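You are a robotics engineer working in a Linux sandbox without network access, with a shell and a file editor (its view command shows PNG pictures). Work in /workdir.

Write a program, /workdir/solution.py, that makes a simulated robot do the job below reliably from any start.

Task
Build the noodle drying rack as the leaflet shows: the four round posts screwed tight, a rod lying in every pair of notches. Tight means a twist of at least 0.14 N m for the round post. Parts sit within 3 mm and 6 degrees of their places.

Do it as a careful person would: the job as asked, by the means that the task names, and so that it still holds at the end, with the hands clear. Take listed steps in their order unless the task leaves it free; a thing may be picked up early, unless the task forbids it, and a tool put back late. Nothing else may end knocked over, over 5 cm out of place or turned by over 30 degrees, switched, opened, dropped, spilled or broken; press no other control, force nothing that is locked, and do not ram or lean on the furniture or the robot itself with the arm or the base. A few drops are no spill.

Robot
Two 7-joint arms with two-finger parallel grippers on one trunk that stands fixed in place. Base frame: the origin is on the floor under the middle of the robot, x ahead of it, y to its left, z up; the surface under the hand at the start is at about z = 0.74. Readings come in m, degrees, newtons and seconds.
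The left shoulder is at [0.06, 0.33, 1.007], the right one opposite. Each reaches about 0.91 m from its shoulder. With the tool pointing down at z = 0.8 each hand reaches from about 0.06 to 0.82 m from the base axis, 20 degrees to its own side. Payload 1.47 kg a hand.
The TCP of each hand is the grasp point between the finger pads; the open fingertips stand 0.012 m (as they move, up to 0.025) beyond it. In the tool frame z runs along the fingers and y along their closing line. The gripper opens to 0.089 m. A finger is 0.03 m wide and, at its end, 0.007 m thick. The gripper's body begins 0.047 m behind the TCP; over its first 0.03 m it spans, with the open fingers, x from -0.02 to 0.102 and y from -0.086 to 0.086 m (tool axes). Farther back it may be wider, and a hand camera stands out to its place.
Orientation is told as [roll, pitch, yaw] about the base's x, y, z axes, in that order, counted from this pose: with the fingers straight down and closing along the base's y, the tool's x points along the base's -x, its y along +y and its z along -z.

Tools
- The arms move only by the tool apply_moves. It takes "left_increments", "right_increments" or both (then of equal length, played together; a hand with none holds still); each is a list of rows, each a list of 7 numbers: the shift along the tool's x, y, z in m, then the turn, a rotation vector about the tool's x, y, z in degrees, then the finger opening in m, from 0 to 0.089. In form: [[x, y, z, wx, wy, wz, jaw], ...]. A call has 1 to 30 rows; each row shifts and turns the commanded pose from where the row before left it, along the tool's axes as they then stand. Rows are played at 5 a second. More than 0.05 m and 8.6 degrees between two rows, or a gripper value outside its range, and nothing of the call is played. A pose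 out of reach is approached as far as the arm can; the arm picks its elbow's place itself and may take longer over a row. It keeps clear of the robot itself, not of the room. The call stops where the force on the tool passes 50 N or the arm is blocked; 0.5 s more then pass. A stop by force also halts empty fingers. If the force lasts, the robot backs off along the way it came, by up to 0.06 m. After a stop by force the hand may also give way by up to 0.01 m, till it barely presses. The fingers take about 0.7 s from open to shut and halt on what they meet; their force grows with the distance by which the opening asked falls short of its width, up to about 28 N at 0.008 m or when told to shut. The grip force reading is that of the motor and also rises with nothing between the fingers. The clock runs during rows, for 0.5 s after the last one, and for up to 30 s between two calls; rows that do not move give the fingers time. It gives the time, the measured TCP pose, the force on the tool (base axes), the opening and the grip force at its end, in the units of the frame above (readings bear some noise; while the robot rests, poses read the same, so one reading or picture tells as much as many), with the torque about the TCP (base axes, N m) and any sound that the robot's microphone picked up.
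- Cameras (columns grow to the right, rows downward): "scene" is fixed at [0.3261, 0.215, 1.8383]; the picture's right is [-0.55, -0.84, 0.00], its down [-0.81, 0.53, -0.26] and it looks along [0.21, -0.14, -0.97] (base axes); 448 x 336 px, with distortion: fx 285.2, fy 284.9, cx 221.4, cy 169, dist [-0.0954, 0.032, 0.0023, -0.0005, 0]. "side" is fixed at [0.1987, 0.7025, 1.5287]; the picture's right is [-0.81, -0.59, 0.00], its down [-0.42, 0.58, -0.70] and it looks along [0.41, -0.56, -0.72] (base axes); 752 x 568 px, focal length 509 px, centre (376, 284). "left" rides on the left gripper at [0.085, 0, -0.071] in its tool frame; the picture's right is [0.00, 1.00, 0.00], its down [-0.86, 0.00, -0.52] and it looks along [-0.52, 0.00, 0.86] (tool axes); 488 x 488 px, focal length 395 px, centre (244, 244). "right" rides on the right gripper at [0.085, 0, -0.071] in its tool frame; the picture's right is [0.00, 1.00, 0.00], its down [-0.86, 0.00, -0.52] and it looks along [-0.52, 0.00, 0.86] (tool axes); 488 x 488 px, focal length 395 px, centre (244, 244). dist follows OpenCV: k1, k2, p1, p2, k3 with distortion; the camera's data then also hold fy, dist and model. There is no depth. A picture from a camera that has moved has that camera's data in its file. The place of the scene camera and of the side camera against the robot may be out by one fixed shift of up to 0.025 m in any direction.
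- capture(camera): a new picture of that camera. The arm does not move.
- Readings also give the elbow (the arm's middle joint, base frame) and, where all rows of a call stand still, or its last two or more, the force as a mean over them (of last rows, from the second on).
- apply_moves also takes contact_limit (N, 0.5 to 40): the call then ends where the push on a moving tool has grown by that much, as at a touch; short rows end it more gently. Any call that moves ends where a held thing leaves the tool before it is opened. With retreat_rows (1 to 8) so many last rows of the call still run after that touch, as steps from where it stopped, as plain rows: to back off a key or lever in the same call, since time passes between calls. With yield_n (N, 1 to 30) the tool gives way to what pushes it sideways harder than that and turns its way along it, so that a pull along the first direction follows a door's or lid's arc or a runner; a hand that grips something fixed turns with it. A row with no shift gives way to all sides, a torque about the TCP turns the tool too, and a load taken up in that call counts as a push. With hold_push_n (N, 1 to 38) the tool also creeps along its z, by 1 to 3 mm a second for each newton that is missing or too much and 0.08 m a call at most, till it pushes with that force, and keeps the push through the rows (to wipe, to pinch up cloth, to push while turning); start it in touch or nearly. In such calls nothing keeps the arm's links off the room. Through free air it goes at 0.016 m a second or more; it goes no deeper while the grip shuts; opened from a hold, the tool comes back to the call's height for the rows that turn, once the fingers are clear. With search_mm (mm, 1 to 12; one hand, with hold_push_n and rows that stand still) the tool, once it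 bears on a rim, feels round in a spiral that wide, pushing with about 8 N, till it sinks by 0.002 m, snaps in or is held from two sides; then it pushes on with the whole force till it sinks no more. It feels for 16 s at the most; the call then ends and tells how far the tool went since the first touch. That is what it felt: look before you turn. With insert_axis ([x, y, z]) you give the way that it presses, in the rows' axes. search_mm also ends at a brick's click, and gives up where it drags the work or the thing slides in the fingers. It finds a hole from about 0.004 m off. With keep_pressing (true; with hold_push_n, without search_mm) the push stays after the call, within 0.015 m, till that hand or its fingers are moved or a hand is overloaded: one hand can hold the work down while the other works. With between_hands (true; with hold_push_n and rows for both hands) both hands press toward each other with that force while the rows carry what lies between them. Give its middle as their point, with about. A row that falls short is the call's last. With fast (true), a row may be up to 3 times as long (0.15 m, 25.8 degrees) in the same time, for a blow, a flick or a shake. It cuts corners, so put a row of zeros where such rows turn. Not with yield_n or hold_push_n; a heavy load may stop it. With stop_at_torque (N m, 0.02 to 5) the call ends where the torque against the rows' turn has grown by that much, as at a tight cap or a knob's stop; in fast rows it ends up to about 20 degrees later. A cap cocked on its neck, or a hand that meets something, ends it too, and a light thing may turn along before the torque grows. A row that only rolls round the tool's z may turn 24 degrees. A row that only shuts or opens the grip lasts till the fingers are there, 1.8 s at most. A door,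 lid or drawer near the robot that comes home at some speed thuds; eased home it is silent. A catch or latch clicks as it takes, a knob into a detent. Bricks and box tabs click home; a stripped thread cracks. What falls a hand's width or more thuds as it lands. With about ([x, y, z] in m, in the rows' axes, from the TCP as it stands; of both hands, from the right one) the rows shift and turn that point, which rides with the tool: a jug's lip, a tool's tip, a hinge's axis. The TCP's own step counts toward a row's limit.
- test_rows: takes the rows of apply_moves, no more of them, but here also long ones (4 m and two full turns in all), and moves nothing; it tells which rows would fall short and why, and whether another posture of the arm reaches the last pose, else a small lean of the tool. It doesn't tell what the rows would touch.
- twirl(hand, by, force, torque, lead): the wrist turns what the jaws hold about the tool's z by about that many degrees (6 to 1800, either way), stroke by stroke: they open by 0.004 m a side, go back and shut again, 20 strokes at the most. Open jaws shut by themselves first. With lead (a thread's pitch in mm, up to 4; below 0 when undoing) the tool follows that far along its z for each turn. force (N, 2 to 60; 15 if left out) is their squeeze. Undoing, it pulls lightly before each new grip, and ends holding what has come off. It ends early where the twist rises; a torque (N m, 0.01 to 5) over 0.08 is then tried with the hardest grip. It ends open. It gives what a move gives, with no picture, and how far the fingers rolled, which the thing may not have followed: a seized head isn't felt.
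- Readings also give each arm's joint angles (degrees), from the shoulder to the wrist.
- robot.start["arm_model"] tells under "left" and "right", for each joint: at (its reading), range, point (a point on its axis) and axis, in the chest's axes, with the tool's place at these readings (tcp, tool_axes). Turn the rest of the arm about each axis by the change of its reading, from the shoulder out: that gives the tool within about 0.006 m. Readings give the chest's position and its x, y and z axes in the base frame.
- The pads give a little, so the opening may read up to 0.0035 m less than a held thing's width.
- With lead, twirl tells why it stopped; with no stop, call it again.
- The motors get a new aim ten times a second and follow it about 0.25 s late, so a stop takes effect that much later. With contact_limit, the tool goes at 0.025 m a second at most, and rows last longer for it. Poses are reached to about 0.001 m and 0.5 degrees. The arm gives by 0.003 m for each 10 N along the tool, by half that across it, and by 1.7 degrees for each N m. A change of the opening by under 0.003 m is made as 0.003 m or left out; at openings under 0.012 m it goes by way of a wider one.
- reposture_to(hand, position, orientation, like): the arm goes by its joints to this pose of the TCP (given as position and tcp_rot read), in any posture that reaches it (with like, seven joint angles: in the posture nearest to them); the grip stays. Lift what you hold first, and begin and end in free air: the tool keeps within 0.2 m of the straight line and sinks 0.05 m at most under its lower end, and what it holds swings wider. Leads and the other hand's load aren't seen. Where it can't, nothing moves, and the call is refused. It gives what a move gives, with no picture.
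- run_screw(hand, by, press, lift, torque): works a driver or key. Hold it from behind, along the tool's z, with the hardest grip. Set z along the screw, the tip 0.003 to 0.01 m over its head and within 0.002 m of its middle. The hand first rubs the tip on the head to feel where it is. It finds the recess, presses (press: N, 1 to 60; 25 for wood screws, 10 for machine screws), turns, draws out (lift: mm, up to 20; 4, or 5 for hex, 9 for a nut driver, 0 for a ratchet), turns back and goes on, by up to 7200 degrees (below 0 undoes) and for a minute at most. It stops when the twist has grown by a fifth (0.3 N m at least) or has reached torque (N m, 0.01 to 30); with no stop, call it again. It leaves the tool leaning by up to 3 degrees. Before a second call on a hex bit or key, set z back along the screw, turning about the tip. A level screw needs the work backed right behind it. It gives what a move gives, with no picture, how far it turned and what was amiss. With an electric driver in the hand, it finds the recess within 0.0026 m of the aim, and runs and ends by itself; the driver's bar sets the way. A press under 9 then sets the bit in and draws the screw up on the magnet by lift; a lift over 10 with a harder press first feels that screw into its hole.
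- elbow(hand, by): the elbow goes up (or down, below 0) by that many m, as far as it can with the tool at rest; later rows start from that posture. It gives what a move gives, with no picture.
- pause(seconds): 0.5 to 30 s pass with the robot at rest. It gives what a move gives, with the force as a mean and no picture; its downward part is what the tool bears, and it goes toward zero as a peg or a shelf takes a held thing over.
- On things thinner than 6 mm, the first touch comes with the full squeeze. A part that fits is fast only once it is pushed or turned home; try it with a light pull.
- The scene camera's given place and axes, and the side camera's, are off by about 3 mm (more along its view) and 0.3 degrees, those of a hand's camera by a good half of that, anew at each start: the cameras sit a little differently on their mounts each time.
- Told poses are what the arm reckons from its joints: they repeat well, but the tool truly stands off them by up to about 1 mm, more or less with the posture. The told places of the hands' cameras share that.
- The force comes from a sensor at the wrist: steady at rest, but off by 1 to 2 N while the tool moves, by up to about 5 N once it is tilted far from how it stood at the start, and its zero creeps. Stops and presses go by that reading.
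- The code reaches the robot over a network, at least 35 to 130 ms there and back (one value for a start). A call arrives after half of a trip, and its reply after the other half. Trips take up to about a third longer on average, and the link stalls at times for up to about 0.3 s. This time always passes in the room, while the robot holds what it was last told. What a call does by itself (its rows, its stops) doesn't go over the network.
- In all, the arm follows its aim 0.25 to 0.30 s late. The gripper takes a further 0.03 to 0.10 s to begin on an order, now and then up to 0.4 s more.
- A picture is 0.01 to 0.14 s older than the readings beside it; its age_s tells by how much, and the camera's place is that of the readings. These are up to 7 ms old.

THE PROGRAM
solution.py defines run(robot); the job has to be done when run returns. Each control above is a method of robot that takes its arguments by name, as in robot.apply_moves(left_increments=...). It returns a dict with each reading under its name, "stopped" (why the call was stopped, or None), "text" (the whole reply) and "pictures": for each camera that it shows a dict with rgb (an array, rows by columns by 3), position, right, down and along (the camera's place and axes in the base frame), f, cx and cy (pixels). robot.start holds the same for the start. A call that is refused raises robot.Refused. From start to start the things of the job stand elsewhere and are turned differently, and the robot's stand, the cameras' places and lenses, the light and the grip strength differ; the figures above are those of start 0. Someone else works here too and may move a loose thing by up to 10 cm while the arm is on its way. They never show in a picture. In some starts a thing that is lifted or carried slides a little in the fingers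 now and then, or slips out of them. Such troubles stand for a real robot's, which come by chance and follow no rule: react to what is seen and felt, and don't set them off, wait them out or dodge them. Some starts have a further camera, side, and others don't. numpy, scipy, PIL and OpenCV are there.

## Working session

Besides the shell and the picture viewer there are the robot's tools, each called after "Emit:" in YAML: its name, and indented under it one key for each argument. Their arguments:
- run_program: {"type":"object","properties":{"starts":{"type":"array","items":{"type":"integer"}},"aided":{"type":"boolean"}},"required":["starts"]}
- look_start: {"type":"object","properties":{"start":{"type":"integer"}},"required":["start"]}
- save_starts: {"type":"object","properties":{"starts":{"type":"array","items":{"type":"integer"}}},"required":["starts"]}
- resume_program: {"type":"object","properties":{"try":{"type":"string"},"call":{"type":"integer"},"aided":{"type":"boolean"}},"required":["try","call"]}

Start 0 reads:
time_s: 0.0
left_position: [0.3787, 0.0988, 1.0967]
left_tcp_rot: [0.0, 0.0, 0.0]
left_ft_force: [0.0, 0.0, 0.0]
left_ft_torque: [0.0, 0.0, 0.0]
left_width: 0.0889
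left_grip_force: 0.0
left_joint angles: [42.8, -16.2, -5.7, 112.2, -1.6, 83.9, -142.5]
left_elbow: [0.04, 0.355, 1.3028]
right_position: [0.5032, -0.3055, 0.9937]
right_tcp_rot: [0.0, 0.0, 0.1]
right_ft_force: [0.0, 0.0, 0.0]
right_ft_torque: [0.0, 0.0, 0.0]
right_width: 0.0889
right_grip_force: 0.1
right_joint angles: [82.2, -21.3, -70.6, 118.1, -21.3, 70.6, -159.7]
right_elbow: [0.0969, -0.4259, 1.286]
chest position: [-0.0001, -0.0002, 1.0069]
chest axes: [[1.0, 0.0004, 0.0], [-0.0004, 1.0, 0.0], [0.0, 0.0, 1.0]]
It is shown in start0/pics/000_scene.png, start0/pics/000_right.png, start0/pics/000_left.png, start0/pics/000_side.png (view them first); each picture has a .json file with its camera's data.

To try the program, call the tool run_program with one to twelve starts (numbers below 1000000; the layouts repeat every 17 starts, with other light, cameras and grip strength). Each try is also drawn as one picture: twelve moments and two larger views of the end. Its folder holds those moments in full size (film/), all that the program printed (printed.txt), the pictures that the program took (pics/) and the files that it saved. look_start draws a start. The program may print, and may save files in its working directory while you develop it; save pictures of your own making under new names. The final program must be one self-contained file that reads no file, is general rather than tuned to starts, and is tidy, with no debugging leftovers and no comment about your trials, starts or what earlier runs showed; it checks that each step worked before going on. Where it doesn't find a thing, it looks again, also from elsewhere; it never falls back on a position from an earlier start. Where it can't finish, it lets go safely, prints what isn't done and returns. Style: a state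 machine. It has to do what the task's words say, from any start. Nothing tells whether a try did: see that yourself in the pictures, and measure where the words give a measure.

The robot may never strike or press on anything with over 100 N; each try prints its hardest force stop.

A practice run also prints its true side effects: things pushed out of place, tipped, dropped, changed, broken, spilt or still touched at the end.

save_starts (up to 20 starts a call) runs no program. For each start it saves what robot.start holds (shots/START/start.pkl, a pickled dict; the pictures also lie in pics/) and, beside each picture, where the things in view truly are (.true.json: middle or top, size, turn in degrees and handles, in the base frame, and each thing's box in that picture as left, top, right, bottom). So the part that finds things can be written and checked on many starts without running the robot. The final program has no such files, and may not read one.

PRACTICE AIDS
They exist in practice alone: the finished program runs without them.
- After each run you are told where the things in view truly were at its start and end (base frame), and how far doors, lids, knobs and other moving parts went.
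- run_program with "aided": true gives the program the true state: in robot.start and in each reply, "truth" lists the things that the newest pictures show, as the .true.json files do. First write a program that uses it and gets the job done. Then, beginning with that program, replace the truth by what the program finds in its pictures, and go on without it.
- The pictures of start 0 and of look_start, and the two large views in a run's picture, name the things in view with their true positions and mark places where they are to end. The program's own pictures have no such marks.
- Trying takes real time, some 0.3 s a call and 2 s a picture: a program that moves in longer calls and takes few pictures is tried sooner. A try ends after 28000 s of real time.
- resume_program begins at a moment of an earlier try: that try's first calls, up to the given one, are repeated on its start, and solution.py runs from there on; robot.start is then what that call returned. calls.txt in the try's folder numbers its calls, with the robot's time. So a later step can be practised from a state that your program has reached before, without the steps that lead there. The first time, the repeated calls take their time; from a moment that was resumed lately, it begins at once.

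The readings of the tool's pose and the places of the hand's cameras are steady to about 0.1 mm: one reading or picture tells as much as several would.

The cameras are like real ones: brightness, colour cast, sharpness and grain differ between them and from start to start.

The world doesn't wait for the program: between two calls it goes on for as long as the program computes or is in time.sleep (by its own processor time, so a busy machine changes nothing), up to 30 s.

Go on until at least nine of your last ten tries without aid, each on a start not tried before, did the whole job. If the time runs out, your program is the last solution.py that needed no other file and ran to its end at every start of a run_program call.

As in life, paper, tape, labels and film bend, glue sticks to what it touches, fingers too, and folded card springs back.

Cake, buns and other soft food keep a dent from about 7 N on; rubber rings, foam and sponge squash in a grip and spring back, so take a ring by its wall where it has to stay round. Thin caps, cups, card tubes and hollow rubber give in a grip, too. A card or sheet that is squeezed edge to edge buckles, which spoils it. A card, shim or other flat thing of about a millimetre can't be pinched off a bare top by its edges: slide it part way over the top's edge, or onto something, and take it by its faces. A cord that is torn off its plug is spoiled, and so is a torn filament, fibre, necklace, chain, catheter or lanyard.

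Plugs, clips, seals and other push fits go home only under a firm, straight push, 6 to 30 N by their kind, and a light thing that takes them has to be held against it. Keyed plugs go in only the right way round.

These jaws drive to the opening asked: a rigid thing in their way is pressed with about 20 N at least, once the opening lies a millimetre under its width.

```bash
cd /workdir; ls -laR . | head -50; cat start0/pics/*.json; nproc; free -g; python3 --version
```

```text
.:
total 16
drwxr-xr-x  4 agent agent 4096 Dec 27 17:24 .
drwxr-xr-x 22 root  root  4096 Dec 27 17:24 ..
drwxr-xr-x  2 agent agent 4096 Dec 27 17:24 pics
drwxr-xr-x  3 agent agent 4096 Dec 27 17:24 start0

./pics:
total 8
drwxr-xr-x 2 agent agent 4096 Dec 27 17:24 .
drwxr-xr-x 4 agent agent 4096 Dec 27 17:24 ..

./start0:
total 12
drwxr-xr-x 3 agent agent 4096 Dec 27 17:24 .
drwxr-xr-x 4 agent agent 4096 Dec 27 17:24 ..
drwxr-xr-x 2 agent agent 4096 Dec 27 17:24 pics

./start0/pics:
total 1552
drwxr-xr-x 2 agent agent   4096 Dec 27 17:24 .
drwxr-xr-x 3 agent agent   4096 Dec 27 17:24 ..
-rw-r--r-- 1 agent agent    193 Jan  1  1970 000_left.json
-rw-r--r-- 1 agent agent 320554 Jan  1  1970 000_left.png
-rw-r--r-- 1 agent agent    195 Jan  1  1970 000_right.json
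-rw-r--r-- 1 agent agent 276080 Jan  1  1970 000_right.png
-rw-r--r-- 1 agent agent    274 Jan  1  1970 000_scene.json
-rw-r--r-- 1 agent agent 247307 Jan  1  1970 000_scene.png
-rw-r--r-- 1 agent agent    198 Jan  1  1970 000_side.json
-rw-r--r-- 1 agent agent 712588 Jan  1  1970 000_side.png
{"position": [0.2928, 0.0988, 1.1681], "right": [-0.0008, 1.0, 0.0005], "down": [0.856, 0.0005, 0.5169], "along": [0.5169, 0.0009, -0.856], "f": 395.4, "cx": 244.0, "cy": 244.0, "age_s": 0.095}{"position": [0.4177, -0.3055, 1.0643], "right": [-0.0014, 1.0, 0.0004], "down": [0.8559, 0.001, 0.5171], "along": [0.5171, 0.0009, -0.8559], "f": 395.4, "cx": 244.0, "cy": 244.0, "age_s": 0.076}{"position": [0.3261, 0.215, 1.8383], "right": [-0.547, -0.8371, 0.0], "down": [-0.8093, 0.5289, -0.2556], "along": [0.214, -0.1398, -0.9668], "f": 285.2, "cx": 221.4, "cy": 169.0, "fy": 284.9, "dist": [-0.0954, 0.032, 0.0023, -0.0005, 0], "model": "radial", "age_s": 0.076}{"position": [0.1987, 0.7025, 1.5287], "right": [-0.8071, -0.5904, 0.0], "down": [-0.4228, 0.5781, -0.6979], "along": [0.412, -0.5633, -0.7162], "f": 509.1, "cx": 376.0, "cy": 284.0, "age_s": 0.093}2
               total        used        free      shared  buff/cache   available
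Mem:               3           0           3           0           0           3
Swap:              0           0           0
Python 3.13.15
```

View /workdir/start0/pics/000_scene.png

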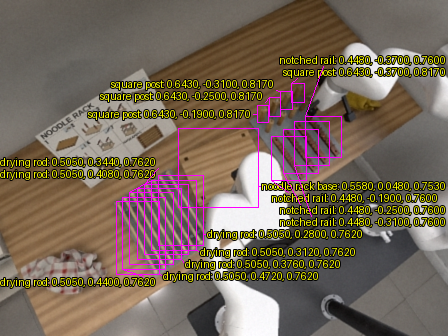

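View /workdir/start0/pics/000_side.png

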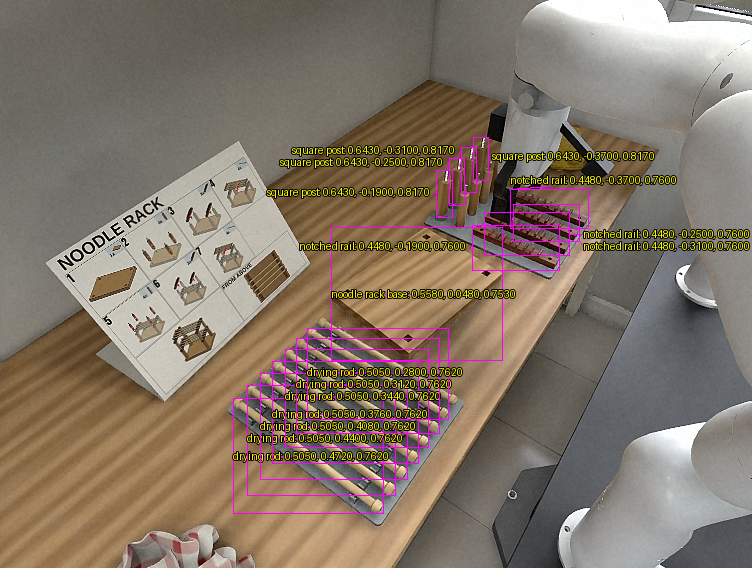

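View /workdir/start0/pics/000_left.png

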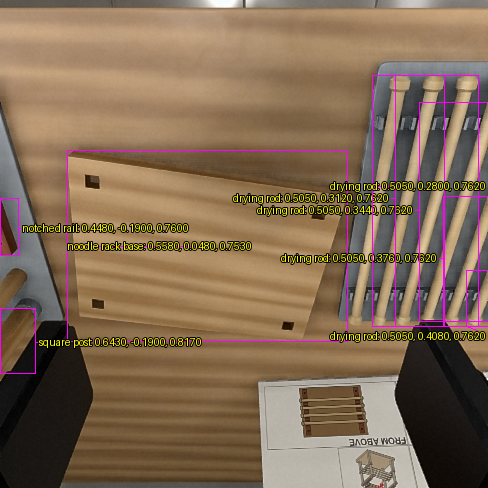

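View /workdir/start0/pics/000_right.png

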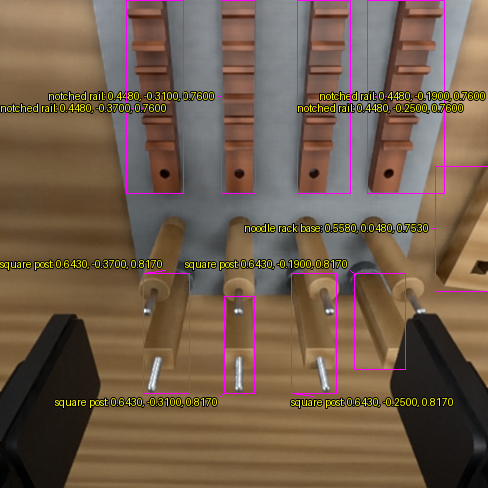

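Emit:
save_starts:
  starts: [0,1,2,3,4,5,6,7,8,9,10,11,12,13,14,15,16]

```text
shots/0: start.pkl, pics/000_scene.true.json, pics/000_right.true.json, pics/000_left.true.json, pics/000_side.true.json
shots/1: start.pkl, pics/000_scene.true.json, pics/000_right.true.json, pics/000_left.true.json, pics/000_side.true.json
shots/2: start.pkl, pics/000_scene.true.json, pics/000_right.true.json, pics/000_left.true.json, pics/000_side.true.json
shots/3: start.pkl, pics/000_scene.true.json, pics/000_right.true.json, pics/000_left.true.json, pics/000_side.true.json
shots/4: start.pkl, pics/000_scene.true.json, pics/000_right.true.json, pics/000_left.true.json, pics/000_side.true.json
shots/5: start.pkl, pics/000_scene.true.json, pics/000_right.true.json, pics/000_left.true.json, pics/000_side.true.json
shots/6: start.pkl, pics/000_scene.true.json, pics/000_right.true.json, pics/000_left.true.json, pics/000_side.true.json
shots/7: start.pkl, pics/000_scene.true.json, pics/000_right.true.json, pics/000_left.true.json, pics/000_side.true.json
shots/8: start.pkl, pics/000_scene.true.json, pics/000_right.true.json, pics/000_left.true.json, pics/000_side.true.json
shots/9: start.pkl, pics/000_scene.true.json, pics/000_right.true.json, pics/000_left.true.json, pics/000_side.true.json
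shots/10: start.pkl, pics/000_scene.true.json, pics/000_right.true.json, pics/000_left.true.json, pics/000_side.true.json
shots/11: start.pkl, pics/000_scene.true.json, pics/000_right.true.json, pics/000_left.true.json, pics/000_side.true.json
shots/12: start.pkl, pics/000_scene.true.json, pics/000_right.true.json, pics/000_left.true.json, pics/000_side.true.json
shots/13: start.pkl, pics/000_scene.true.json, pics/000_right.true.json, pics/000_left.true.json, pics/000_side.true.json
shots/14: start.pkl, pics/000_scene.true.json, pics/000_right.true.json, pics/000_left.true.json, pics/000_side.true.json
shots/15: start.pkl, pics/000_scene.true.json, pics/000_right.true.json, pics/000_left.true.json, pics/000_side.true.json
shots/16: start.pkl, pics/000_scene.true.json, pics/000_right.true.json, pics/000_left.true.json, pics/000_side.true.json
```

```bash
cd /workdir; ls shots/0 shots/0/pics; cat shots/0/pics/000_side.true.json; echo; python3 -c "
import pickle
s=pickle.load(open('shots/0/start.pkl','rb'))
for k,v in s.items():
    if k=='pictures':
        for c,p in v.items(): print(c,{a:(b if a!='rgb' else b.shape) for a,b in p.items()})
    else: print(k,':',v)
"
```

```text
shots/0:
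pics
start.pkl

shots/0/pics:
000_left.json
000_left.png
000_left.true.json
000_right.json
000_right.png
000_right.true.json
000_scene.json
000_scene.png
000_scene.true.json
000_side.json
000_side.png
000_side.true.json
{"time_s": 0.0, "things": [{"name": "noodle rack base", "centre": [0.558, 0.048, 0.753], "size": [0.3, 0.22, 0.026], "yaw": -99.0, "tilt": 0, "foot_top_z": [0.74, 0.766], "box": [331, 227, 502, 360]}, {"name": "square post", "centre": [0.643, -0.19, 0.817], "size": [0.022, 0.022, 0.137], "yaw": -90.0, "tilt": 0, "foot_top_z": [0.748, 0.885], "box": [436, 170, 452, 217]}, {"name": "square post", "centre": [0.643, -0.25, 0.817], "size": [0.022, 0.022, 0.137], "yaw": -90.0, "tilt": 0, "foot_top_z": [0.748, 0.885], "box": [449, 158, 464, 205]}, {"name": "square post", "centre": [0.643, -0.31, 0.817], "size": [0.022, 0.022, 0.137], "yaw": -90.0, "tilt": 0, "foot_top_z": [0.748, 0.885], "box": [461, 147, 476, 192]}, {"name": "square post", "centre": [0.643, -0.37, 0.817], "size": [0.022, 0.022, 0.137], "yaw": -90.0, "tilt": 0, "foot_top_z": [0.748, 0.885], "box": [473, 137, 488, 180]}, {"name": "notched rail", "centre": [0.448, -0.19, 0.76], "size": [0.022, 0.204, 0.025], "yaw": -90.0, "tilt": 0, "foot_top_z": [0.748, 0.773], "box": [472, 225, 559, 270]}, {"name": "notched rail", "centre": [0.448, -0.25, 0.76], "size": [0.022, 0.204, 0.025], "yaw": -90.0, "tilt": 0, "foot_top_z": [0.748, 0.773], "box": [484, 212, 569, 255]}, {"name": "notched rail", "centre": [0.448, -0.31, 0.76], "size": [0.022, 0.204, 0.025], "yaw": -90.0, "tilt": 0, "foot_top_z": [0.748, 0.773], "box": [513, 204, 579, 241]}, {"name": "notched rail", "centre": [0.448, -0.37, 0.76], "size": [0.022, 0.204, 0.025], "yaw": -90.0, "tilt": 0, "foot_top_z": [0.748, 0.773], "box": [510, 189, 588, 228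]}, {"name": "drying rod", "centre": [0.505, 0.472, 0.762], "size": [0.31, 0.017, 0.017], "yaw": 0.0, "tilt": 0, "foot_top_z": [0.753, 0.77], "box": [233, 398, 383, 513]}, {"name": "drying rod", "centre": [0.505, 0.44, 0.762], "size": [0.31, 0.017, 0.017], "yaw": 0.0, "tilt": 0, "foot_top_z": [0.753, 0.77], "box": [247, 385, 395, 495]}, {"name": "drying rod", "centre": [0.505, 0.408, 0.762], "size": [0.31, 0.017, 0.017], "yaw": 0.0, "tilt": 0, "foot_top_z": [0.753, 0.77], "box": [260, 373, 407, 479]}, {"name": "drying rod", "centre": [0.505, 0.376, 0.762], "size": [0.31, 0.017, 0.017], "yaw": 0.0, "tilt": 0, "foot_top_z": [0.753, 0.77], "box": [272, 361, 418, 463]}, {"name": "drying rod", "centre": [0.505, 0.344, 0.762], "size": [0.31, 0.017, 0.017], "yaw": 0.0, "tilt": 0, "foot_top_z": [0.753, 0.77], "box": [285, 349, 428, 447]}, {"name": "drying rod", "centre": [0.505, 0.312, 0.762], "size": [0.31, 0.017, 0.017], "yaw": 0.0, "tilt": 0, "foot_top_z": [0.753, 0.77], "box": [296, 338, 439, 433]}, {"name": "drying rod", "centre": [0.505, 0.28, 0.762], "size": [0.31, 0.017, 0.017], "yaw": 0.0, "tilt": 0, "foot_top_z": [0.753, 0.77], "box": [307, 328, 448, 419]}]}
stopped : None
text : time_s: 0.0
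left_position: [0.3787, 0.0988, 1.0967]
left_tcp_rot: [0.0, 0.0, 0.0]
left_ft_force: [0.0, 0.0, 0.0]
left_ft_torque: [0.0, 0.0, 0.0]
left_width: 0.0889
left_grip_force: 0.0
left_joint angles: [42.8, -16.2, -5.7, 112.2, -1.6, 83.9, -142.5]
left_elbow: [0.04, 0.355, 1.3028]
right_position: [0.5032, -0.3055, 0.9937]
right_tcp_rot: [0.0, 0.0, 0.1]
right_ft_force: [0.0, 0.0, 0.0]
right_ft_torque: [0.0, 0.0, 0.0]
right_width: 0.0889
right_grip_force: 0.1
right_joint angles: [82.2, -21.3, -70.6, 118.1, -21.3, 70.6, -159.7]
right_elbow: [0.0969, -0.4259, 1.286]
chest position: [-0.0001, -0.0002, 1.0069]
chest axes: [[1.0, 0.0004, 0.0], [-0.0004, 1.0, 0.0], [0.0, 0.0, 1.0]]
time_s : 0.0
left_position : [0.3787, 0.0988, 1.0967]
left_tcp_rot : [0.0, 0.0, 0.0]
left_ft_force : [0.0, 0.0, 0.0]
left_ft_torque : [0.0, 0.0, 0.0]
left_width : 0.0889
left_grip_force : 0.0
left_joint angles : [42.8, -16.2, -5.7, 112.2, -1.6, 83.9, -142.5]
left_elbow : [0.04, 0.355, 1.3028]
right_position : [0.5032, -0.3055, 0.9937]
right_tcp_rot : [0.0, 0.0, 0.1]
right_ft_force : [0.0, 0.0, 0.0]
right_ft_torque : [0.0, 0.0, 0.0]
right_width : 0.0889
right_grip_force : 0.1
right_joint angles : [82.2, -21.3, -70.6, 118.1, -21.3, 70.6, -159.7]
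right_elbow : [0.0969, -0.4259, 1.286]
chest position : [-0.0001, -0.0002, 1.0069]
chest axes : [[1.0, 0.0004, 0.0], [-0.0004, 1.0, 0.0], [0.0, 0.0, 1.0]]
scene {'position': array([0.3261, 0.215 , 1.8383]), 'right': array([-0.547 , -0.8371,  0.    ]), 'down': array([-0.8093,  0.5289, -0.2556]), 'along': array([ 0.214 , -0.1398, -0.9668]), 'f': 285.2, 'cx': 221.4, 'cy': 169.0, 'fy': 284.9, 'dist': array([-0.0954,  0.032 ,  0.0023, -0.0005,  0.    ]), 'model': 'radial', 'age_s': 0.076, 'rgb': (336, 448, 3)}
right {'position': array([ 0.4177, -0.3055,  1.0643]), 'right': array([-1.4e-03,  1.0e+00,  4.0e-04]), 'down': array([0.8559, 0.001 , 0.5171]), 'along': array([ 0.5171,  0.0009, -0.8559]), 'f': 395.4, 'cx': 244.0, 'cy': 244.0, 'age_s': 0.076, 'rgb': (488, 488, 3)}
left {'position': array([0.2928, 0.0988, 1.1681]), 'right': array([-8.e-04,  1.e+00,  5.e-04]), 'down': array([8.560e-01, 5.000e-04, 5.169e-01]), 'along': array([ 0.5169,  0.0009, -0.856 ]), 'f': 395.4, 'cx': 244.0, 'cy': 244.0, 'age_s': 0.095, 'rgb': (488, 488, 3)}
side {'position': array([0.1987, 0.7025, 1.5287]), 'right': array([-0.8071, -0.5904,  0.    ]), 'down': array([-0.4228,  0.5781, -0.6979]), 'along': array([ 0.412 , -0.5633, -0.7162]), 'f': 509.1, 'cx': 376.0, 'cy': 284.0, 'age_s': 0.093, 'rgb': (568, 752, 3)}
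arm_model : {'left': {'at': [42.79, -16.2, -5.74, 112.25, -1.61, 83.9, -142.53], 'range': [[-175.0, 175.0], [-116.0, 118.0], [-175.0, 175.0], [-3.0, 181.0], [-175.0, 175.0], [-95.0, 178.0], [-175.0, 175.0]], 'point': [[0.06, 0.33, 0.0], [0.06, 0.33, 0.0], [0.0, 0.3855, 0.2814], [0.0404, 0.3553, 0.2959], [0.3186, 0.1449, 0.3365], [0.3186, 0.1449, 0.3365], [0.3789, 0.0988, 0.2394]], 'axis': [[0.0, 0.0, -1.0], [0.6793, 0.7339, 0.0], [0.2048, -0.1896, -0.9603], [0.6055, 0.7954, -0.0279], [-0.7894, 0.6046, 0.1066], [0.6081, 0.7939, 0.0001], [0.0002, -0.0002, 1.0]], 'slides': [False, False, False, False, False, False, False], 'tcp': [0.3789, 0.0988, 0.0896], 'tool_axes': [[-1.0, -0.0003, 0.0002], [-0.0003, 1.0, 0.0002], [-0.0002, 0.0002, -1.0]]}, 'right': {'at': [82.22, -21.35, -70.6, 118.13, -21.33, 70.58, -159.7], 'range': [[-175.0, 175.0], [-116.0, 118.0], [-175.0, 175.0], [-3.0, 181.0], [-175.0, 175.0], [-95.0, 178.0], [-175.0, 175.0]], 'point': [[0.06, -0.33, 0.0], [0.06, -0.33, 0.0], [0.0456, -0.4357, 0.2729], [0.0968, -0.4263, 0.2792], [0.432, -0.3321, 0.2335], [0.432, -0.3321, 0.2335], [0.5033, -0.3057, 0.1365]], 'axis': [[0.0, 0.0, 1.0], [-0.9908, 0.1353, 0.0], [-0.0493, -0.3607, 0.9314], [-0.2102, 0.9154, 0.3433], [0.8843, 0.3278, -0.3324], [-0.3474, 0.9377, 0.0003], [0.0, 0.0003, -1.0]], 'slides': [False, False, False, False, False, False, False], 'tcp': [0.5033, -0.3057, -0.0133], 'tool_axes': [[-1.0, -0.0006, 0.0], [-0.0006, 1.0, 0.0003], [0.0, 0.0003, -1.0]]}}
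```

```bash
cd /workdir; cat > summ.py <<'E'
import pickle, json, glob
import numpy as np
from PIL import Image
for i in range(17):
    s=pickle.load(open(f'shots/{i}/start.pkl','rb'))
    print('==',i,s['left_position'],s['left_tcp_rot'],s['right_position'],s['right_tcp_rot'],s['chest position'],s['chest axes'][0],list(s['pictures']), s['pictures']['left']['f'])
    th={}
    for f in glob.glob(f'shots/{i}/pics/*.true.json'):
        for t in json.load(open(f))['things']:
            th[(t['name'],tuple(t['centre']))]=t
    for k in sorted(th):
        t=th[k]; print('   ',t['name'],t['centre'],t['size'],t['yaw'],t['foot_top_z'],{a:b for a,b in t.items() if a not in('name','centre','size','yaw','tilt','foot_top_z','box')})
E
python3 summ.py > summ.txt; head -120 summ.txt; grep == summ.txt; grep base summ.txt
```

```text
== 0 [0.3787, 0.0988, 1.0967] [0.0, 0.0, 0.0] [0.5032, -0.3055, 0.9937] [0.0, 0.0, 0.1] [-0.0001, -0.0002, 1.0069] [1.0, 0.0004, 0.0] ['scene', 'right', 'left', 'side'] 395.4
    drying rod [0.505, 0.28, 0.762] [0.31, 0.017, 0.017] 0.0 [0.753, 0.77] {}
    drying rod [0.505, 0.312, 0.762] [0.31, 0.017, 0.017] 0.0 [0.753, 0.77] {}
    drying rod [0.505, 0.344, 0.762] [0.31, 0.017, 0.017] 0.0 [0.753, 0.77] {}
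    drying rod [0.505, 0.376, 0.762] [0.31, 0.017, 0.017] 0.0 [0.753, 0.77] {}
    drying rod [0.505, 0.408, 0.762] [0.31, 0.017, 0.017] 0.0 [0.753, 0.77] {}
    drying rod [0.505, 0.44, 0.762] [0.31, 0.017, 0.017] 0.0 [0.753, 0.77] {}
    drying rod [0.505, 0.472, 0.762] [0.31, 0.017, 0.017] 0.0 [0.753, 0.77] {}
    noodle rack base [0.558, 0.048, 0.753] [0.3, 0.22, 0.026] -99.0 [0.74, 0.766] {}
    notched rail [0.448, -0.37, 0.76] [0.022, 0.204, 0.025] -90.0 [0.748, 0.773] {}
    notched rail [0.448, -0.31, 0.76] [0.022, 0.204, 0.025] -90.0 [0.748, 0.773] {}
    notched rail [0.448, -0.25, 0.76] [0.022, 0.204, 0.025] -90.0 [0.748, 0.773] {}
    notched rail [0.448, -0.19, 0.76] [0.022, 0.204, 0.025] -90.0 [0.748, 0.773] {}
    square post [0.643, -0.37, 0.817] [0.022, 0.022, 0.137] -90.0 [0.748, 0.885] {}
    square post [0.643, -0.31, 0.817] [0.022, 0.022, 0.137] -90.0 [0.748, 0.885] {}
    square post [0.643, -0.25, 0.817] [0.022, 0.022, 0.137] -90.0 [0.748, 0.885] {}
    square post [0.643, -0.19, 0.817] [0.022, 0.022, 0.137] -90.0 [0.748, 0.885] {}
== 1 [0.4584, 0.0675, 1.011] [0.0, 0.0, 0.1] [0.3747, -0.2724, 1.0673] [0.1, -0.1, 0.0] [-0.0001, 0.0002, 1.0071] [1.0, 0.0004, 0.0] ['scene', 'right', 'left', 'side'] 395.4
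    drying rod [0.663, 0.183, 0.762] [0.31, 0.017, 0.017] 0.0 [0.753, 0.77] {}
    drying rod [0.663, 0.215, 0.762] [0.31, 0.017, 0.017] 0.0 [0.753, 0.77] {}
    drying rod [0.663, 0.247, 0.762] [0.31, 0.017, 0.017] 0.0 [0.753, 0.77] {}
    drying rod [0.663, 0.279, 0.762] [0.31, 0.017, 0.017] 0.0 [0.753, 0.77] {}
    drying rod [0.663, 0.311, 0.762] [0.31, 0.017, 0.017] 0.0 [0.753, 0.77] {}
    drying rod [0.663, 0.343, 0.762] [0.31, 0.017, 0.017] 0.0 [0.753, 0.77] {}
    drying rod [0.663, 0.375, 0.762] [0.31, 0.017, 0.017] 0.0 [0.753, 0.77] {}
    noodle rack base [0.656, -0.035, 0.753] [0.3, 0.22, 0.026] 164.0 [0.74, 0.766] {}
    notched rail [0.563, -0.541, 0.751] [0.022, 0.204, 0.025] 85.0 [0.74, 0.762] {}
    notched rail [0.584, -0.374, 0.76] [0.022, 0.204, 0.025] 79.0 [0.748, 0.773] {}
    notched rail [0.598, -0.47, 0.76] [0.022, 0.204, 0.025] -90.0 [0.748, 0.773] {}
    notched rail [0.598, -0.29, 0.76] [0.022, 0.204, 0.025] -90.0 [0.748, 0.773] {}
    square post [0.793, -0.47, 0.817] [0.022, 0.022, 0.137] -90.0 [0.748, 0.885] {}
    square post [0.793, -0.41, 0.817] [0.022, 0.022, 0.137] -90.0 [0.748, 0.885] {}
    square post [0.793, -0.35, 0.817] [0.022, 0.022, 0.137] -90.0 [0.748, 0.885] {}
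    square post [0.793, -0.29, 0.817] [0.022, 0.022, 0.137] -90.0 [0.748, 0.885] {}
== 2 [0.3864, 0.0624, 1.0616] [-0.1, 0.0, 0.0] [0.463, -0.3274, 1.0396] [-0.1, 0.0, 0.0] [-0.0, -0.0001, 1.007] [1.0, 0.0004, 0.0] ['scene', 'right', 'left', 'side'] 395.4
    drying rod [0.672, 0.34, 0.762] [0.31, 0.017, 0.017] 1.0 [0.753, 0.77] {}
    drying rod [0.672, 0.372, 0.762] [0.31, 0.017, 0.017] 1.0 [0.753, 0.77] {}
    drying rod [0.673, 0.276, 0.762] [0.31, 0.017, 0.017] 1.0 [0.753, 0.77] {}
    drying rod [0.673, 0.308, 0.762] [0.31, 0.017, 0.017] 1.0 [0.753, 0.77] {}
    drying rod [0.674, 0.18, 0.762] [0.31, 0.017, 0.017] 1.0 [0.753, 0.77] {}
    drying rod [0.674, 0.212, 0.762] [0.31, 0.017, 0.017] 1.0 [0.753, 0.77] {}
    drying rod [0.674, 0.244, 0.762] [0.31, 0.017, 0.017] 1.0 [0.753, 0.77] {}
    noodle rack base [0.672, -0.064, 0.753] [0.3, 0.22, 0.026] -165.0 [0.74, 0.766] {}
    notched rail [0.583, -0.497, 0.76] [0.022, 0.204, 0.025] 69.0 [0.748, 0.773] {}
    notched rail [0.598, -0.41, 0.76] [0.022, 0.204, 0.025] -90.0 [0.748, 0.773] {}
    notched rail [0.598, -0.35, 0.76] [0.022, 0.204, 0.025] -90.0 [0.748, 0.773] {}
    notched rail [0.601, -0.271, 0.76] [0.022, 0.204, 0.025] 83.0 [0.748, 0.773] {}
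    square post [0.793, -0.47, 0.817] [0.022, 0.022, 0.137] -90.0 [0.748, 0.885] {}
    square post [0.793, -0.41, 0.817] [0.022, 0.022, 0.137] -90.0 [0.748, 0.885] {}
    square post [0.793, -0.35, 0.817] [0.022, 0.022, 0.137] -90.0 [0.748, 0.885] {}
    square post [0.793, -0.29, 0.817] [0.022, 0.022, 0.137] -90.0 [0.748, 0.885] {}
== 3 [0.447, 0.1186, 0.9966] [0.1, 0.1, 0.0] [0.2973, -0.6529, 1.0539] [-0.1, 0.0, 0.0] [-0.0001, 0.0002, 1.007] [1.0, 0.0004, 0.0] ['scene', 'right', 'left', 'side'] 395.4
    drying rod [0.555, 0.231, 0.762] [0.31, 0.017, 0.017] -1.0 [0.753, 0.77] {}
    drying rod [0.555, 0.263, 0.762] [0.31, 0.017, 0.017] -1.0 [0.753, 0.77] {}
    drying rod [0.556, 0.295, 0.762] [0.31, 0.017, 0.017] -1.0 [0.753, 0.77] {}
    drying rod [0.556, 0.327, 0.762] [0.31, 0.017, 0.017] -1.0 [0.753, 0.77] {}
    drying rod [0.557, 0.359, 0.762] [0.31, 0.017, 0.017] -1.0 [0.753, 0.77] {}
    drying rod [0.557, 0.391, 0.762] [0.31, 0.017, 0.017] -1.0 [0.753, 0.77] {}
    drying rod [0.558, 0.423, 0.762] [0.31, 0.017, 0.017] -1.0 [0.753, 0.77] {}
    noodle rack base [0.578, -0.02, 0.753] [0.3, 0.22, 0.026] -91.0 [0.74, 0.766] {}
    notched rail [0.479, -0.307, 0.76] [0.022, 0.204, 0.025] 85.0 [0.748, 0.773] {}
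    notched rail [0.498, -0.42, 0.76] [0.022, 0.204, 0.025] -90.0 [0.748, 0.773] {}
    notched rail [0.498, -0.36, 0.76] [0.022, 0.204, 0.025] -90.0 [0.748, 0.773] {}
    notched rail [0.514, -0.211, 0.76] [0.022, 0.204, 0.025] -93.0 [0.748, 0.773] {}
    square post [0.693, -0.42, 0.817] [0.022, 0.022, 0.137] -90.0 [0.748, 0.885] {}
    square post [0.693, -0.36, 0.817] [0.022, 0.022, 0.137] -90.0 [0.748, 0.885] {}
    square post [0.693, -0.3, 0.817] [0.022, 0.022, 0.137] -90.0 [0.748, 0.885] {}
    square post [0.693, -0.24, 0.817] [0.022, 0.022, 0.137] -90.0 [0.748, 0.885] {}
== 4 [0.4344, 0.1596, 1.0492] [0.0, 0.0, 0.0] [0.3485, -0.6077, 1.0073] [-0.1, 0.1, 0.2] [-0.0002, 0.0002, 1.0069] [1.0, 0.0004, 0.0] ['scene', 'right', 'left', 'side'] 395.4
    drying rod [0.509, 0.332, 0.762] [0.31, 0.017, 0.017] -2.0 [0.753, 0.77] {}
    drying rod [0.51, 0.364, 0.762] [0.31, 0.017, 0.017] -2.0 [0.753, 0.77] {}
    drying rod [0.511, 0.396, 0.762] [0.31, 0.017, 0.017] -2.0 [0.753, 0.77] {}
    drying rod [0.513, 0.428, 0.762] [0.31, 0.017, 0.017] -2.0 [0.753, 0.77] {}
    drying rod [0.514, 0.46, 0.762] [0.31, 0.017, 0.017] -2.0 [0.753, 0.77] {}
    drying rod [0.515, 0.492, 0.762] [0.31, 0.017, 0.017] -2.0 [0.753, 0.77] {}
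    drying rod [0.516, 0.524, 0.762] [0.31, 0.017, 0.017] -2.0 [0.753, 0.77] {}
    noodle rack base [0.517, 0.093, 0.753] [0.3, 0.22, 0.026] 11.0 [0.74, 0.766] {}
    notched rail [0.42, -0.337, 0.76] [0.022, 0.204, 0.025] -78.0 [0.748, 0.773] {}
    notched rail [0.448, -0.26, 0.76] [0.022, 0.204, 0.025] -90.0 [0.748, 0.773] {}
    notched rail [0.448, -0.2, 0.76] [0.022, 0.204, 0.025] -90.0 [0.748, 0.773] {}
    notched rail [0.448, -0.14, 0.76] [0.022, 0.204, 0.025] -90.0 [0.748, 0.773] {}
    square post [0.643, -0.32, 0.817] [0.022, 0.022, 0.137] -90.0 [0.748, 0.885] {}
    square post [0.643, -0.26, 0.817] [0.022, 0.022, 0.137] -90.0 [0.748, 0.885] {}
    square post [0.643, -0.2, 0.817] [0.022, 0.022, 0.137] -90.0 [0.748, 0.885] {}
    square post [0.643, -0.14, 0.817] [0.022, 0.022, 0.137] -90.0 [0.748, 0.885] {}
== 5 [0.5012, 0.0227, 1.0214] [0.0, 0.0, 0.0] [0.2704, -0.6708, 1.0509] [0.0, 0.0, 0.1] [0.0001, 0.0001, 1.0071] [1.0, 0.0004, 0.0] ['scene', 'right', 'left', 'side'] 395.4
    drying rod [0.555, 0.18, 0.762] [0.31, 0.017, 0.017] 0.0 [0.753, 0.77] {}
    drying rod [0.555, 0.212, 0.762] [0.31, 0.017, 0.017] 0.0 [0.753, 0.77] {}
    drying rod [0.555, 0.244, 0.762] [0.31, 0.017, 0.017] 0.0 [0.753, 0.77] {}
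    drying rod [0.555, 0.276, 0.762] [0.31, 0.017, 0.017] 0.0 [0.753, 0.77] {}
    drying rod [0.555, 0.308, 0.762] [0.31, 0.017, 0.017] 0.0 [0.753, 0.77] {}
    drying rod [0.555, 0.34, 0.762] [0.31, 0.017, 0.017] 0.0 [0.753, 0.77] {}
    drying rod [0.592, 0.411, 0.749] [0.31, 0.017, 0.017] -1.0 [0.737, 0.761] {}
    noodle rack base [0.547, -0.049, 0.753] [0.3, 0.22, 0.026] -95.0 [0.74, 0.766] {}
    notched rail [0.475, -0.351, 0.76] [0.022, 0.204, 0.025] 103.0 [0.748, 0.773] {}
    notched rail [0.498, -0.41, 0.76] [0.022, 0.204, 0.025] -90.0 [0.748, 0.773] {}
    notched rail [0.528, -0.252, 0.76] [0.022, 0.204, 0.025] -89.0 [0.748, 0.773] {}
    notched rail [0.569, -0.544, 0.751] [0.022, 0.204, 0.025] 92.0 [0.74, 0.762] {}
    square post [0.693, -0.47, 0.817] [0.022, 0.022, 0.137] -90.0 [0.748, 0.885] {}
    square post [0.693, -0.41, 0.817] [0.022, 0.022, 0.137] -90.0 [0.748, 0.885] {}
    square post [0.693, -0.35, 0.817] [0.022, 0.022, 0.137] -90.0 [0.748, 0.885] {}
    square post [0.693, -0.29, 0.817] [0.022, 0.022, 0.137] -90.0 [0.748, 0.885] {}
== 6 [0.3735, 0.1172, 1.0706] [0.0, 0.0, 0.0] [0.4209, -0.1929, 1.0255] [0.0, 0.0, 0.0] [-0.0002, 0.0002, 1.0071] [1.0, 0.0004, 0.0] ['scene', 'right', 'left', 'side'] 395.4
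    drying rod [0.576, 0.491, 0.762] [0.31, 0.017, 0.017] 1.0 [0.753, 0.77] {}
    drying rod [0.576, 0.523, 0.762] [0.31, 0.017, 0.017] 1.0 [0.753, 0.77] {}
    drying rod [0.577, 0.427, 0.762] [0.31, 0.017, 0.017] 1.0 [0.753, 0.77] {}
    drying rod [0.577, 0.459, 0.762] [0.31, 0.017, 0.017] 1.0 [0.753, 0.77] {}
    drying rod [0.578, 0.363, 0.762] [0.31, 0.017, 0.017] 1.0 [0.753, 0.77] {}
    drying rod [0.578, 0.395, 0.762] [0.31, 0.017, 0.017] 1.0 [0.753, 0.77] {}
    drying rod [0.579, 0.331, 0.762] [0.31, 0.017, 0.017] 1.0 [0.753, 0.77] {}
    noodle rack base [0.594, 0.092, 0.753] [0.3, 0.22, 0.026] -85.0 [0.74, 0.766] {}
    notched rail [0.486, -0.242, 0.76] [0.022, 0.204, 0.025] 91.0 [0.748, 0.773] {}
    notched rail [0.49, -0.116, 0.76] [0.022, 0.204, 0.025] -78.0 [0.748, 0.773] {}
    notched rail [0.498, -0.32, 0.76] [0.022, 0.204, 0.025] -90.0 [0.748, 0.773] {}
    notched rail [0.498, -0.2, 0.76] [0.022, 0.204, 0.025] -90.0 [0.748, 0.773] {}
    square post [0.693, -0.32, 0.817] [0.022, 0.022, 0.137] -90.0 [0.748, 0.885] {}
    square post [0.693, -0.26, 0.817] [0.022, 0.022, 0.137] -90.0 [0.748, 0.885] {}
    square post [0.693, -0.2, 0.817] [0.022, 0.022, 0.137] -90.0 [0.748, 0.885] {}
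    square post [0.693, -0.14, 0.817] [0.022, 0.022, 0.137] -90.0 [0.748, 0.885] {}
== 7 [0.4916, 0.2093, 0.9958] [0.0, -0.1, 0.1] [0.4103, -0.2146, 1.0421] [0.0, -0.1, 0.0] [0.0002, 0.0002, 1.0071] [1.0, 0.0004, 0.0] ['scene', 'right', 'left', 'side'] 395.4
== 0 [0.3787, 0.0988, 1.0967] [0.0, 0.0, 0.0] [0.5032, -0.3055, 0.9937] [0.0, 0.0, 0.1] [-0.0001, -0.0002, 1.0069] [1.0, 0.0004, 0.0] ['scene', 'right', 'left', 'side'] 395.4
== 1 [0.4584, 0.0675, 1.011] [0.0, 0.0, 0.1] [0.3747, -0.2724, 1.0673] [0.1, -0.1, 0.0] [-0.0001, 0.0002, 1.0071] [1.0, 0.0004, 0.0] ['scene', 'right', 'left', 'side'] 395.4
== 2 [0.3864, 0.0624, 1.0616] [-0.1, 0.0, 0.0] [0.463, -0.3274, 1.0396] [-0.1, 0.0, 0.0] [-0.0, -0.0001, 1.007] [1.0, 0.0004, 0.0] ['scene', 'right', 'left', 'side'] 395.4
== 3 [0.447, 0.1186, 0.9966] [0.1, 0.1, 0.0] [0.2973, -0.6529, 1.0539] [-0.1, 0.0, 0.0] [-0.0001, 0.0002, 1.007] [1.0, 0.0004, 0.0] ['scene', 'right', 'left', 'side'] 395.4
== 4 [0.4344, 0.1596, 1.0492] [0.0, 0.0, 0.0] [0.3485, -0.6077, 1.0073] [-0.1, 0.1, 0.2] [-0.0002, 0.0002, 1.0069] [1.0, 0.0004, 0.0] ['scene', 'right', 'left', 'side'] 395.4
== 5 [0.5012, 0.0227, 1.0214] [0.0, 0.0, 0.0] [0.2704, -0.6708, 1.0509] [0.0, 0.0, 0.1] [0.0001, 0.0001, 1.0071] [1.0, 0.0004, 0.0] ['scene', 'right', 'left', 'side'] 395.4
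== 6 [0.3735, 0.1172, 1.0706] [0.0, 0.0, 0.0] [0.4209, -0.1929, 1.0255] [0.0, 0.0, 0.0] [-0.0002, 0.0002, 1.0071] [1.0, 0.0004, 0.0] ['scene', 'right', 'left', 'side'] 395.4
== 7 [0.4916, 0.2093, 0.9958] [0.0, -0.1, 0.1] [0.4103, -0.2146, 1.0421] [0.0, -0.1, 0.0] [0.0002, 0.0002, 1.0071] [1.0, 0.0004, 0.0] ['scene', 'right', 'left', 'side'] 395.4
== 8 [0.43, 0.1701, 1.0375] [0.0, 0.1, 0.1] [0.4644, -0.2399, 1.0046] [0.0, 0.0, 0.1] [-0.0001, -0.0001, 1.007] [1.0, 0.0004, 0.0] ['scene', 'right', 'left', 'side'] 395.4
== 9 [0.4453, 0.1247, 0.9962] [0.0, 0.0, 0.1] [0.3973, -0.2366, 1.0532] [-0.1, -0.1, 0.0] [-0.0001, 0.0001, 1.0069] [1.0, 0.0004, 0.0] ['scene', 'right', 'left', 'side'] 395.4
== 10 [0.3715, 0.1237, 1.0893] [0.0, 0.0, 0.0] [0.405, -0.2235, 1.0928] [-0.1, 0.0, 0.1] [-0.0001, -0.0001, 1.0069] [1.0, 0.0004, 0.0] ['scene', 'right', 'left', 'side'] 395.4
== 11 [0.4445, 0.1291, 1.0285] [0.0, 0.0, 0.0] [0.3947, -0.2422, 1.0891] [-0.1, -0.1, 0.1] [-0.0001, -0.0001, 1.007] [1.0, 0.0004, 0.0] ['scene', 'right', 'left', 'side'] 395.4
== 12 [0.3779, 0.1003, 1.0718] [-0.1, 0.0, 0.0] [0.3034, -0.6482, 1.0959] [0.0, 0.0, 0.0] [-0.0, 0.0001, 1.0071] [1.0, 0.0004, 0.0] ['scene', 'right', 'left', 'side'] 395.4
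== 13 [0.4419, 0.1381, 0.9915] [0.0, 0.0, 0.1] [0.4061, -0.2223, 1.0765] [0.0, 0.0, 0.0] [-0.0001, -0.0001, 1.0069] [1.0, 0.0004, 0.0] ['scene', 'right', 'left', 'side'] 395.4
== 14 [0.4294, 0.1726, 1.0428] [0.0, 0.1, 0.0] [0.4069, -0.2211, 1.0862] [-0.2, 0.0, 0.1] [-0.0002, 0.0001, 1.0071] [1.0, 0.0004, 0.0] ['scene', 'right', 'left', 'side'] 395.4
== 15 [0.3756, 0.1098, 1.0801] [0.1, 0.0, 0.1] [0.4357, -0.2688, 1.0089] [0.0, 0.0, 0.0] [0.0001, -0.0001, 1.0071] [1.0, 0.0004, 0.0] ['scene', 'right', 'left', 'side'] 395.4
== 16 [0.4517, 0.1004, 1.0172] [0.0, 0.0, 0.0] [0.5065, -0.2995, 0.9951] [-0.1, 0.0, 0.0] [-0.0003, 0.0001, 1.007] [1.0, 0.0004, 0.0] ['scene', 'right', 'left', 'side'] 395.4
    noodle rack base [0.558, 0.048, 0.753] [0.3, 0.22, 0.026] -99.0 [0.74, 0.766] {}
    noodle rack base [0.656, -0.035, 0.753] [0.3, 0.22, 0.026] 164.0 [0.74, 0.766] {}
    noodle rack base [0.672, -0.064, 0.753] [0.3, 0.22, 0.026] -165.0 [0.74, 0.766] {}
    noodle rack base [0.578, -0.02, 0.753] [0.3, 0.22, 0.026] -91.0 [0.74, 0.766] {}
    noodle rack base [0.517, 0.093, 0.753] [0.3, 0.22, 0.026] 11.0 [0.74, 0.766] {}
    noodle rack base [0.547, -0.049, 0.753] [0.3, 0.22, 0.026] -95.0 [0.74, 0.766] {}
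    noodle rack base [0.594, 0.092, 0.753] [0.3, 0.22, 0.026] -85.0 [0.74, 0.766] {}
    noodle rack base [0.659, 0.108, 0.753] [0.3, 0.22, 0.026] -91.0 [0.74, 0.766] {}
    noodle rack base [0.66, 0.092, 0.753] [0.3, 0.22, 0.026] -80.0 [0.74, 0.766] {}
    noodle rack base [0.658, -0.021, 0.753] [0.3, 0.22, 0.026] -1.0 [0.74, 0.766] {}
    noodle rack base [0.693, 0.041, 0.753] [0.3, 0.22, 0.026] -92.0 [0.74, 0.766] {}
    noodle rack base [0.632, 0.043, 0.753] [0.3, 0.22, 0.026] -74.0 [0.74, 0.766] {}
    noodle rack base [0.63, -0.016, 0.753] [0.3, 0.22, 0.026] -96.0 [0.74, 0.766] {}
    noodle rack base [0.519, 0.071, 0.753] [0.3, 0.22, 0.026] -91.0 [0.74, 0.766] {}
    noodle rack base [0.699, 0.039, 0.753] [0.3, 0.22, 0.026] -81.0 [0.74, 0.766] {}
    noodle rack base [0.635, -0.01, 0.753] [0.3, 0.22, 0.026] -90.0 [0.74, 0.766] {}
    noodle rack base [0.671, -0.069, 0.753] [0.3, 0.22, 0.026] -163.0 [0.74, 0.766] {}
```

```bash
cd /workdir; mkdir -p v; python3 -c "
import pickle, numpy as np, cv2
for cam,sz in (('side',(502,379)),('scene',(448,336))):
    ims=[]
    for i in range(17):
        s=pickle.load(open(f'shots/{i}/start.pkl','rb'))
        im=s['pictures'][cam]['rgb'] if cam in s['pictures'] else np.zeros((10,10,3),np.uint8)
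        im=cv2.resize(im,sz,interpolation=cv2.INTER_AREA); cv2.putText(im,str(i),(5,25),0,0.9,(255,0,0),2); ims.append(im)
    ims+= [ims[0]*0]*3
    cv2.imwrite(f'v/all_{cam}.png',np.vstack([np.hstack(ims[r*4:r*4+4]) for r in range(5)])[:,:,::-1])
s=pickle.load(open('shots/0/start.pkl','rb'))
cv2.imwrite('v/leaf.png',cv2.resize(s['pictures']['side']['rgb'][130:410,30:330],None,fx=4,fy=4,interpolation=cv2.INTER_CUBIC)[:,:,::-1])
"
```

```text
(no output)
```

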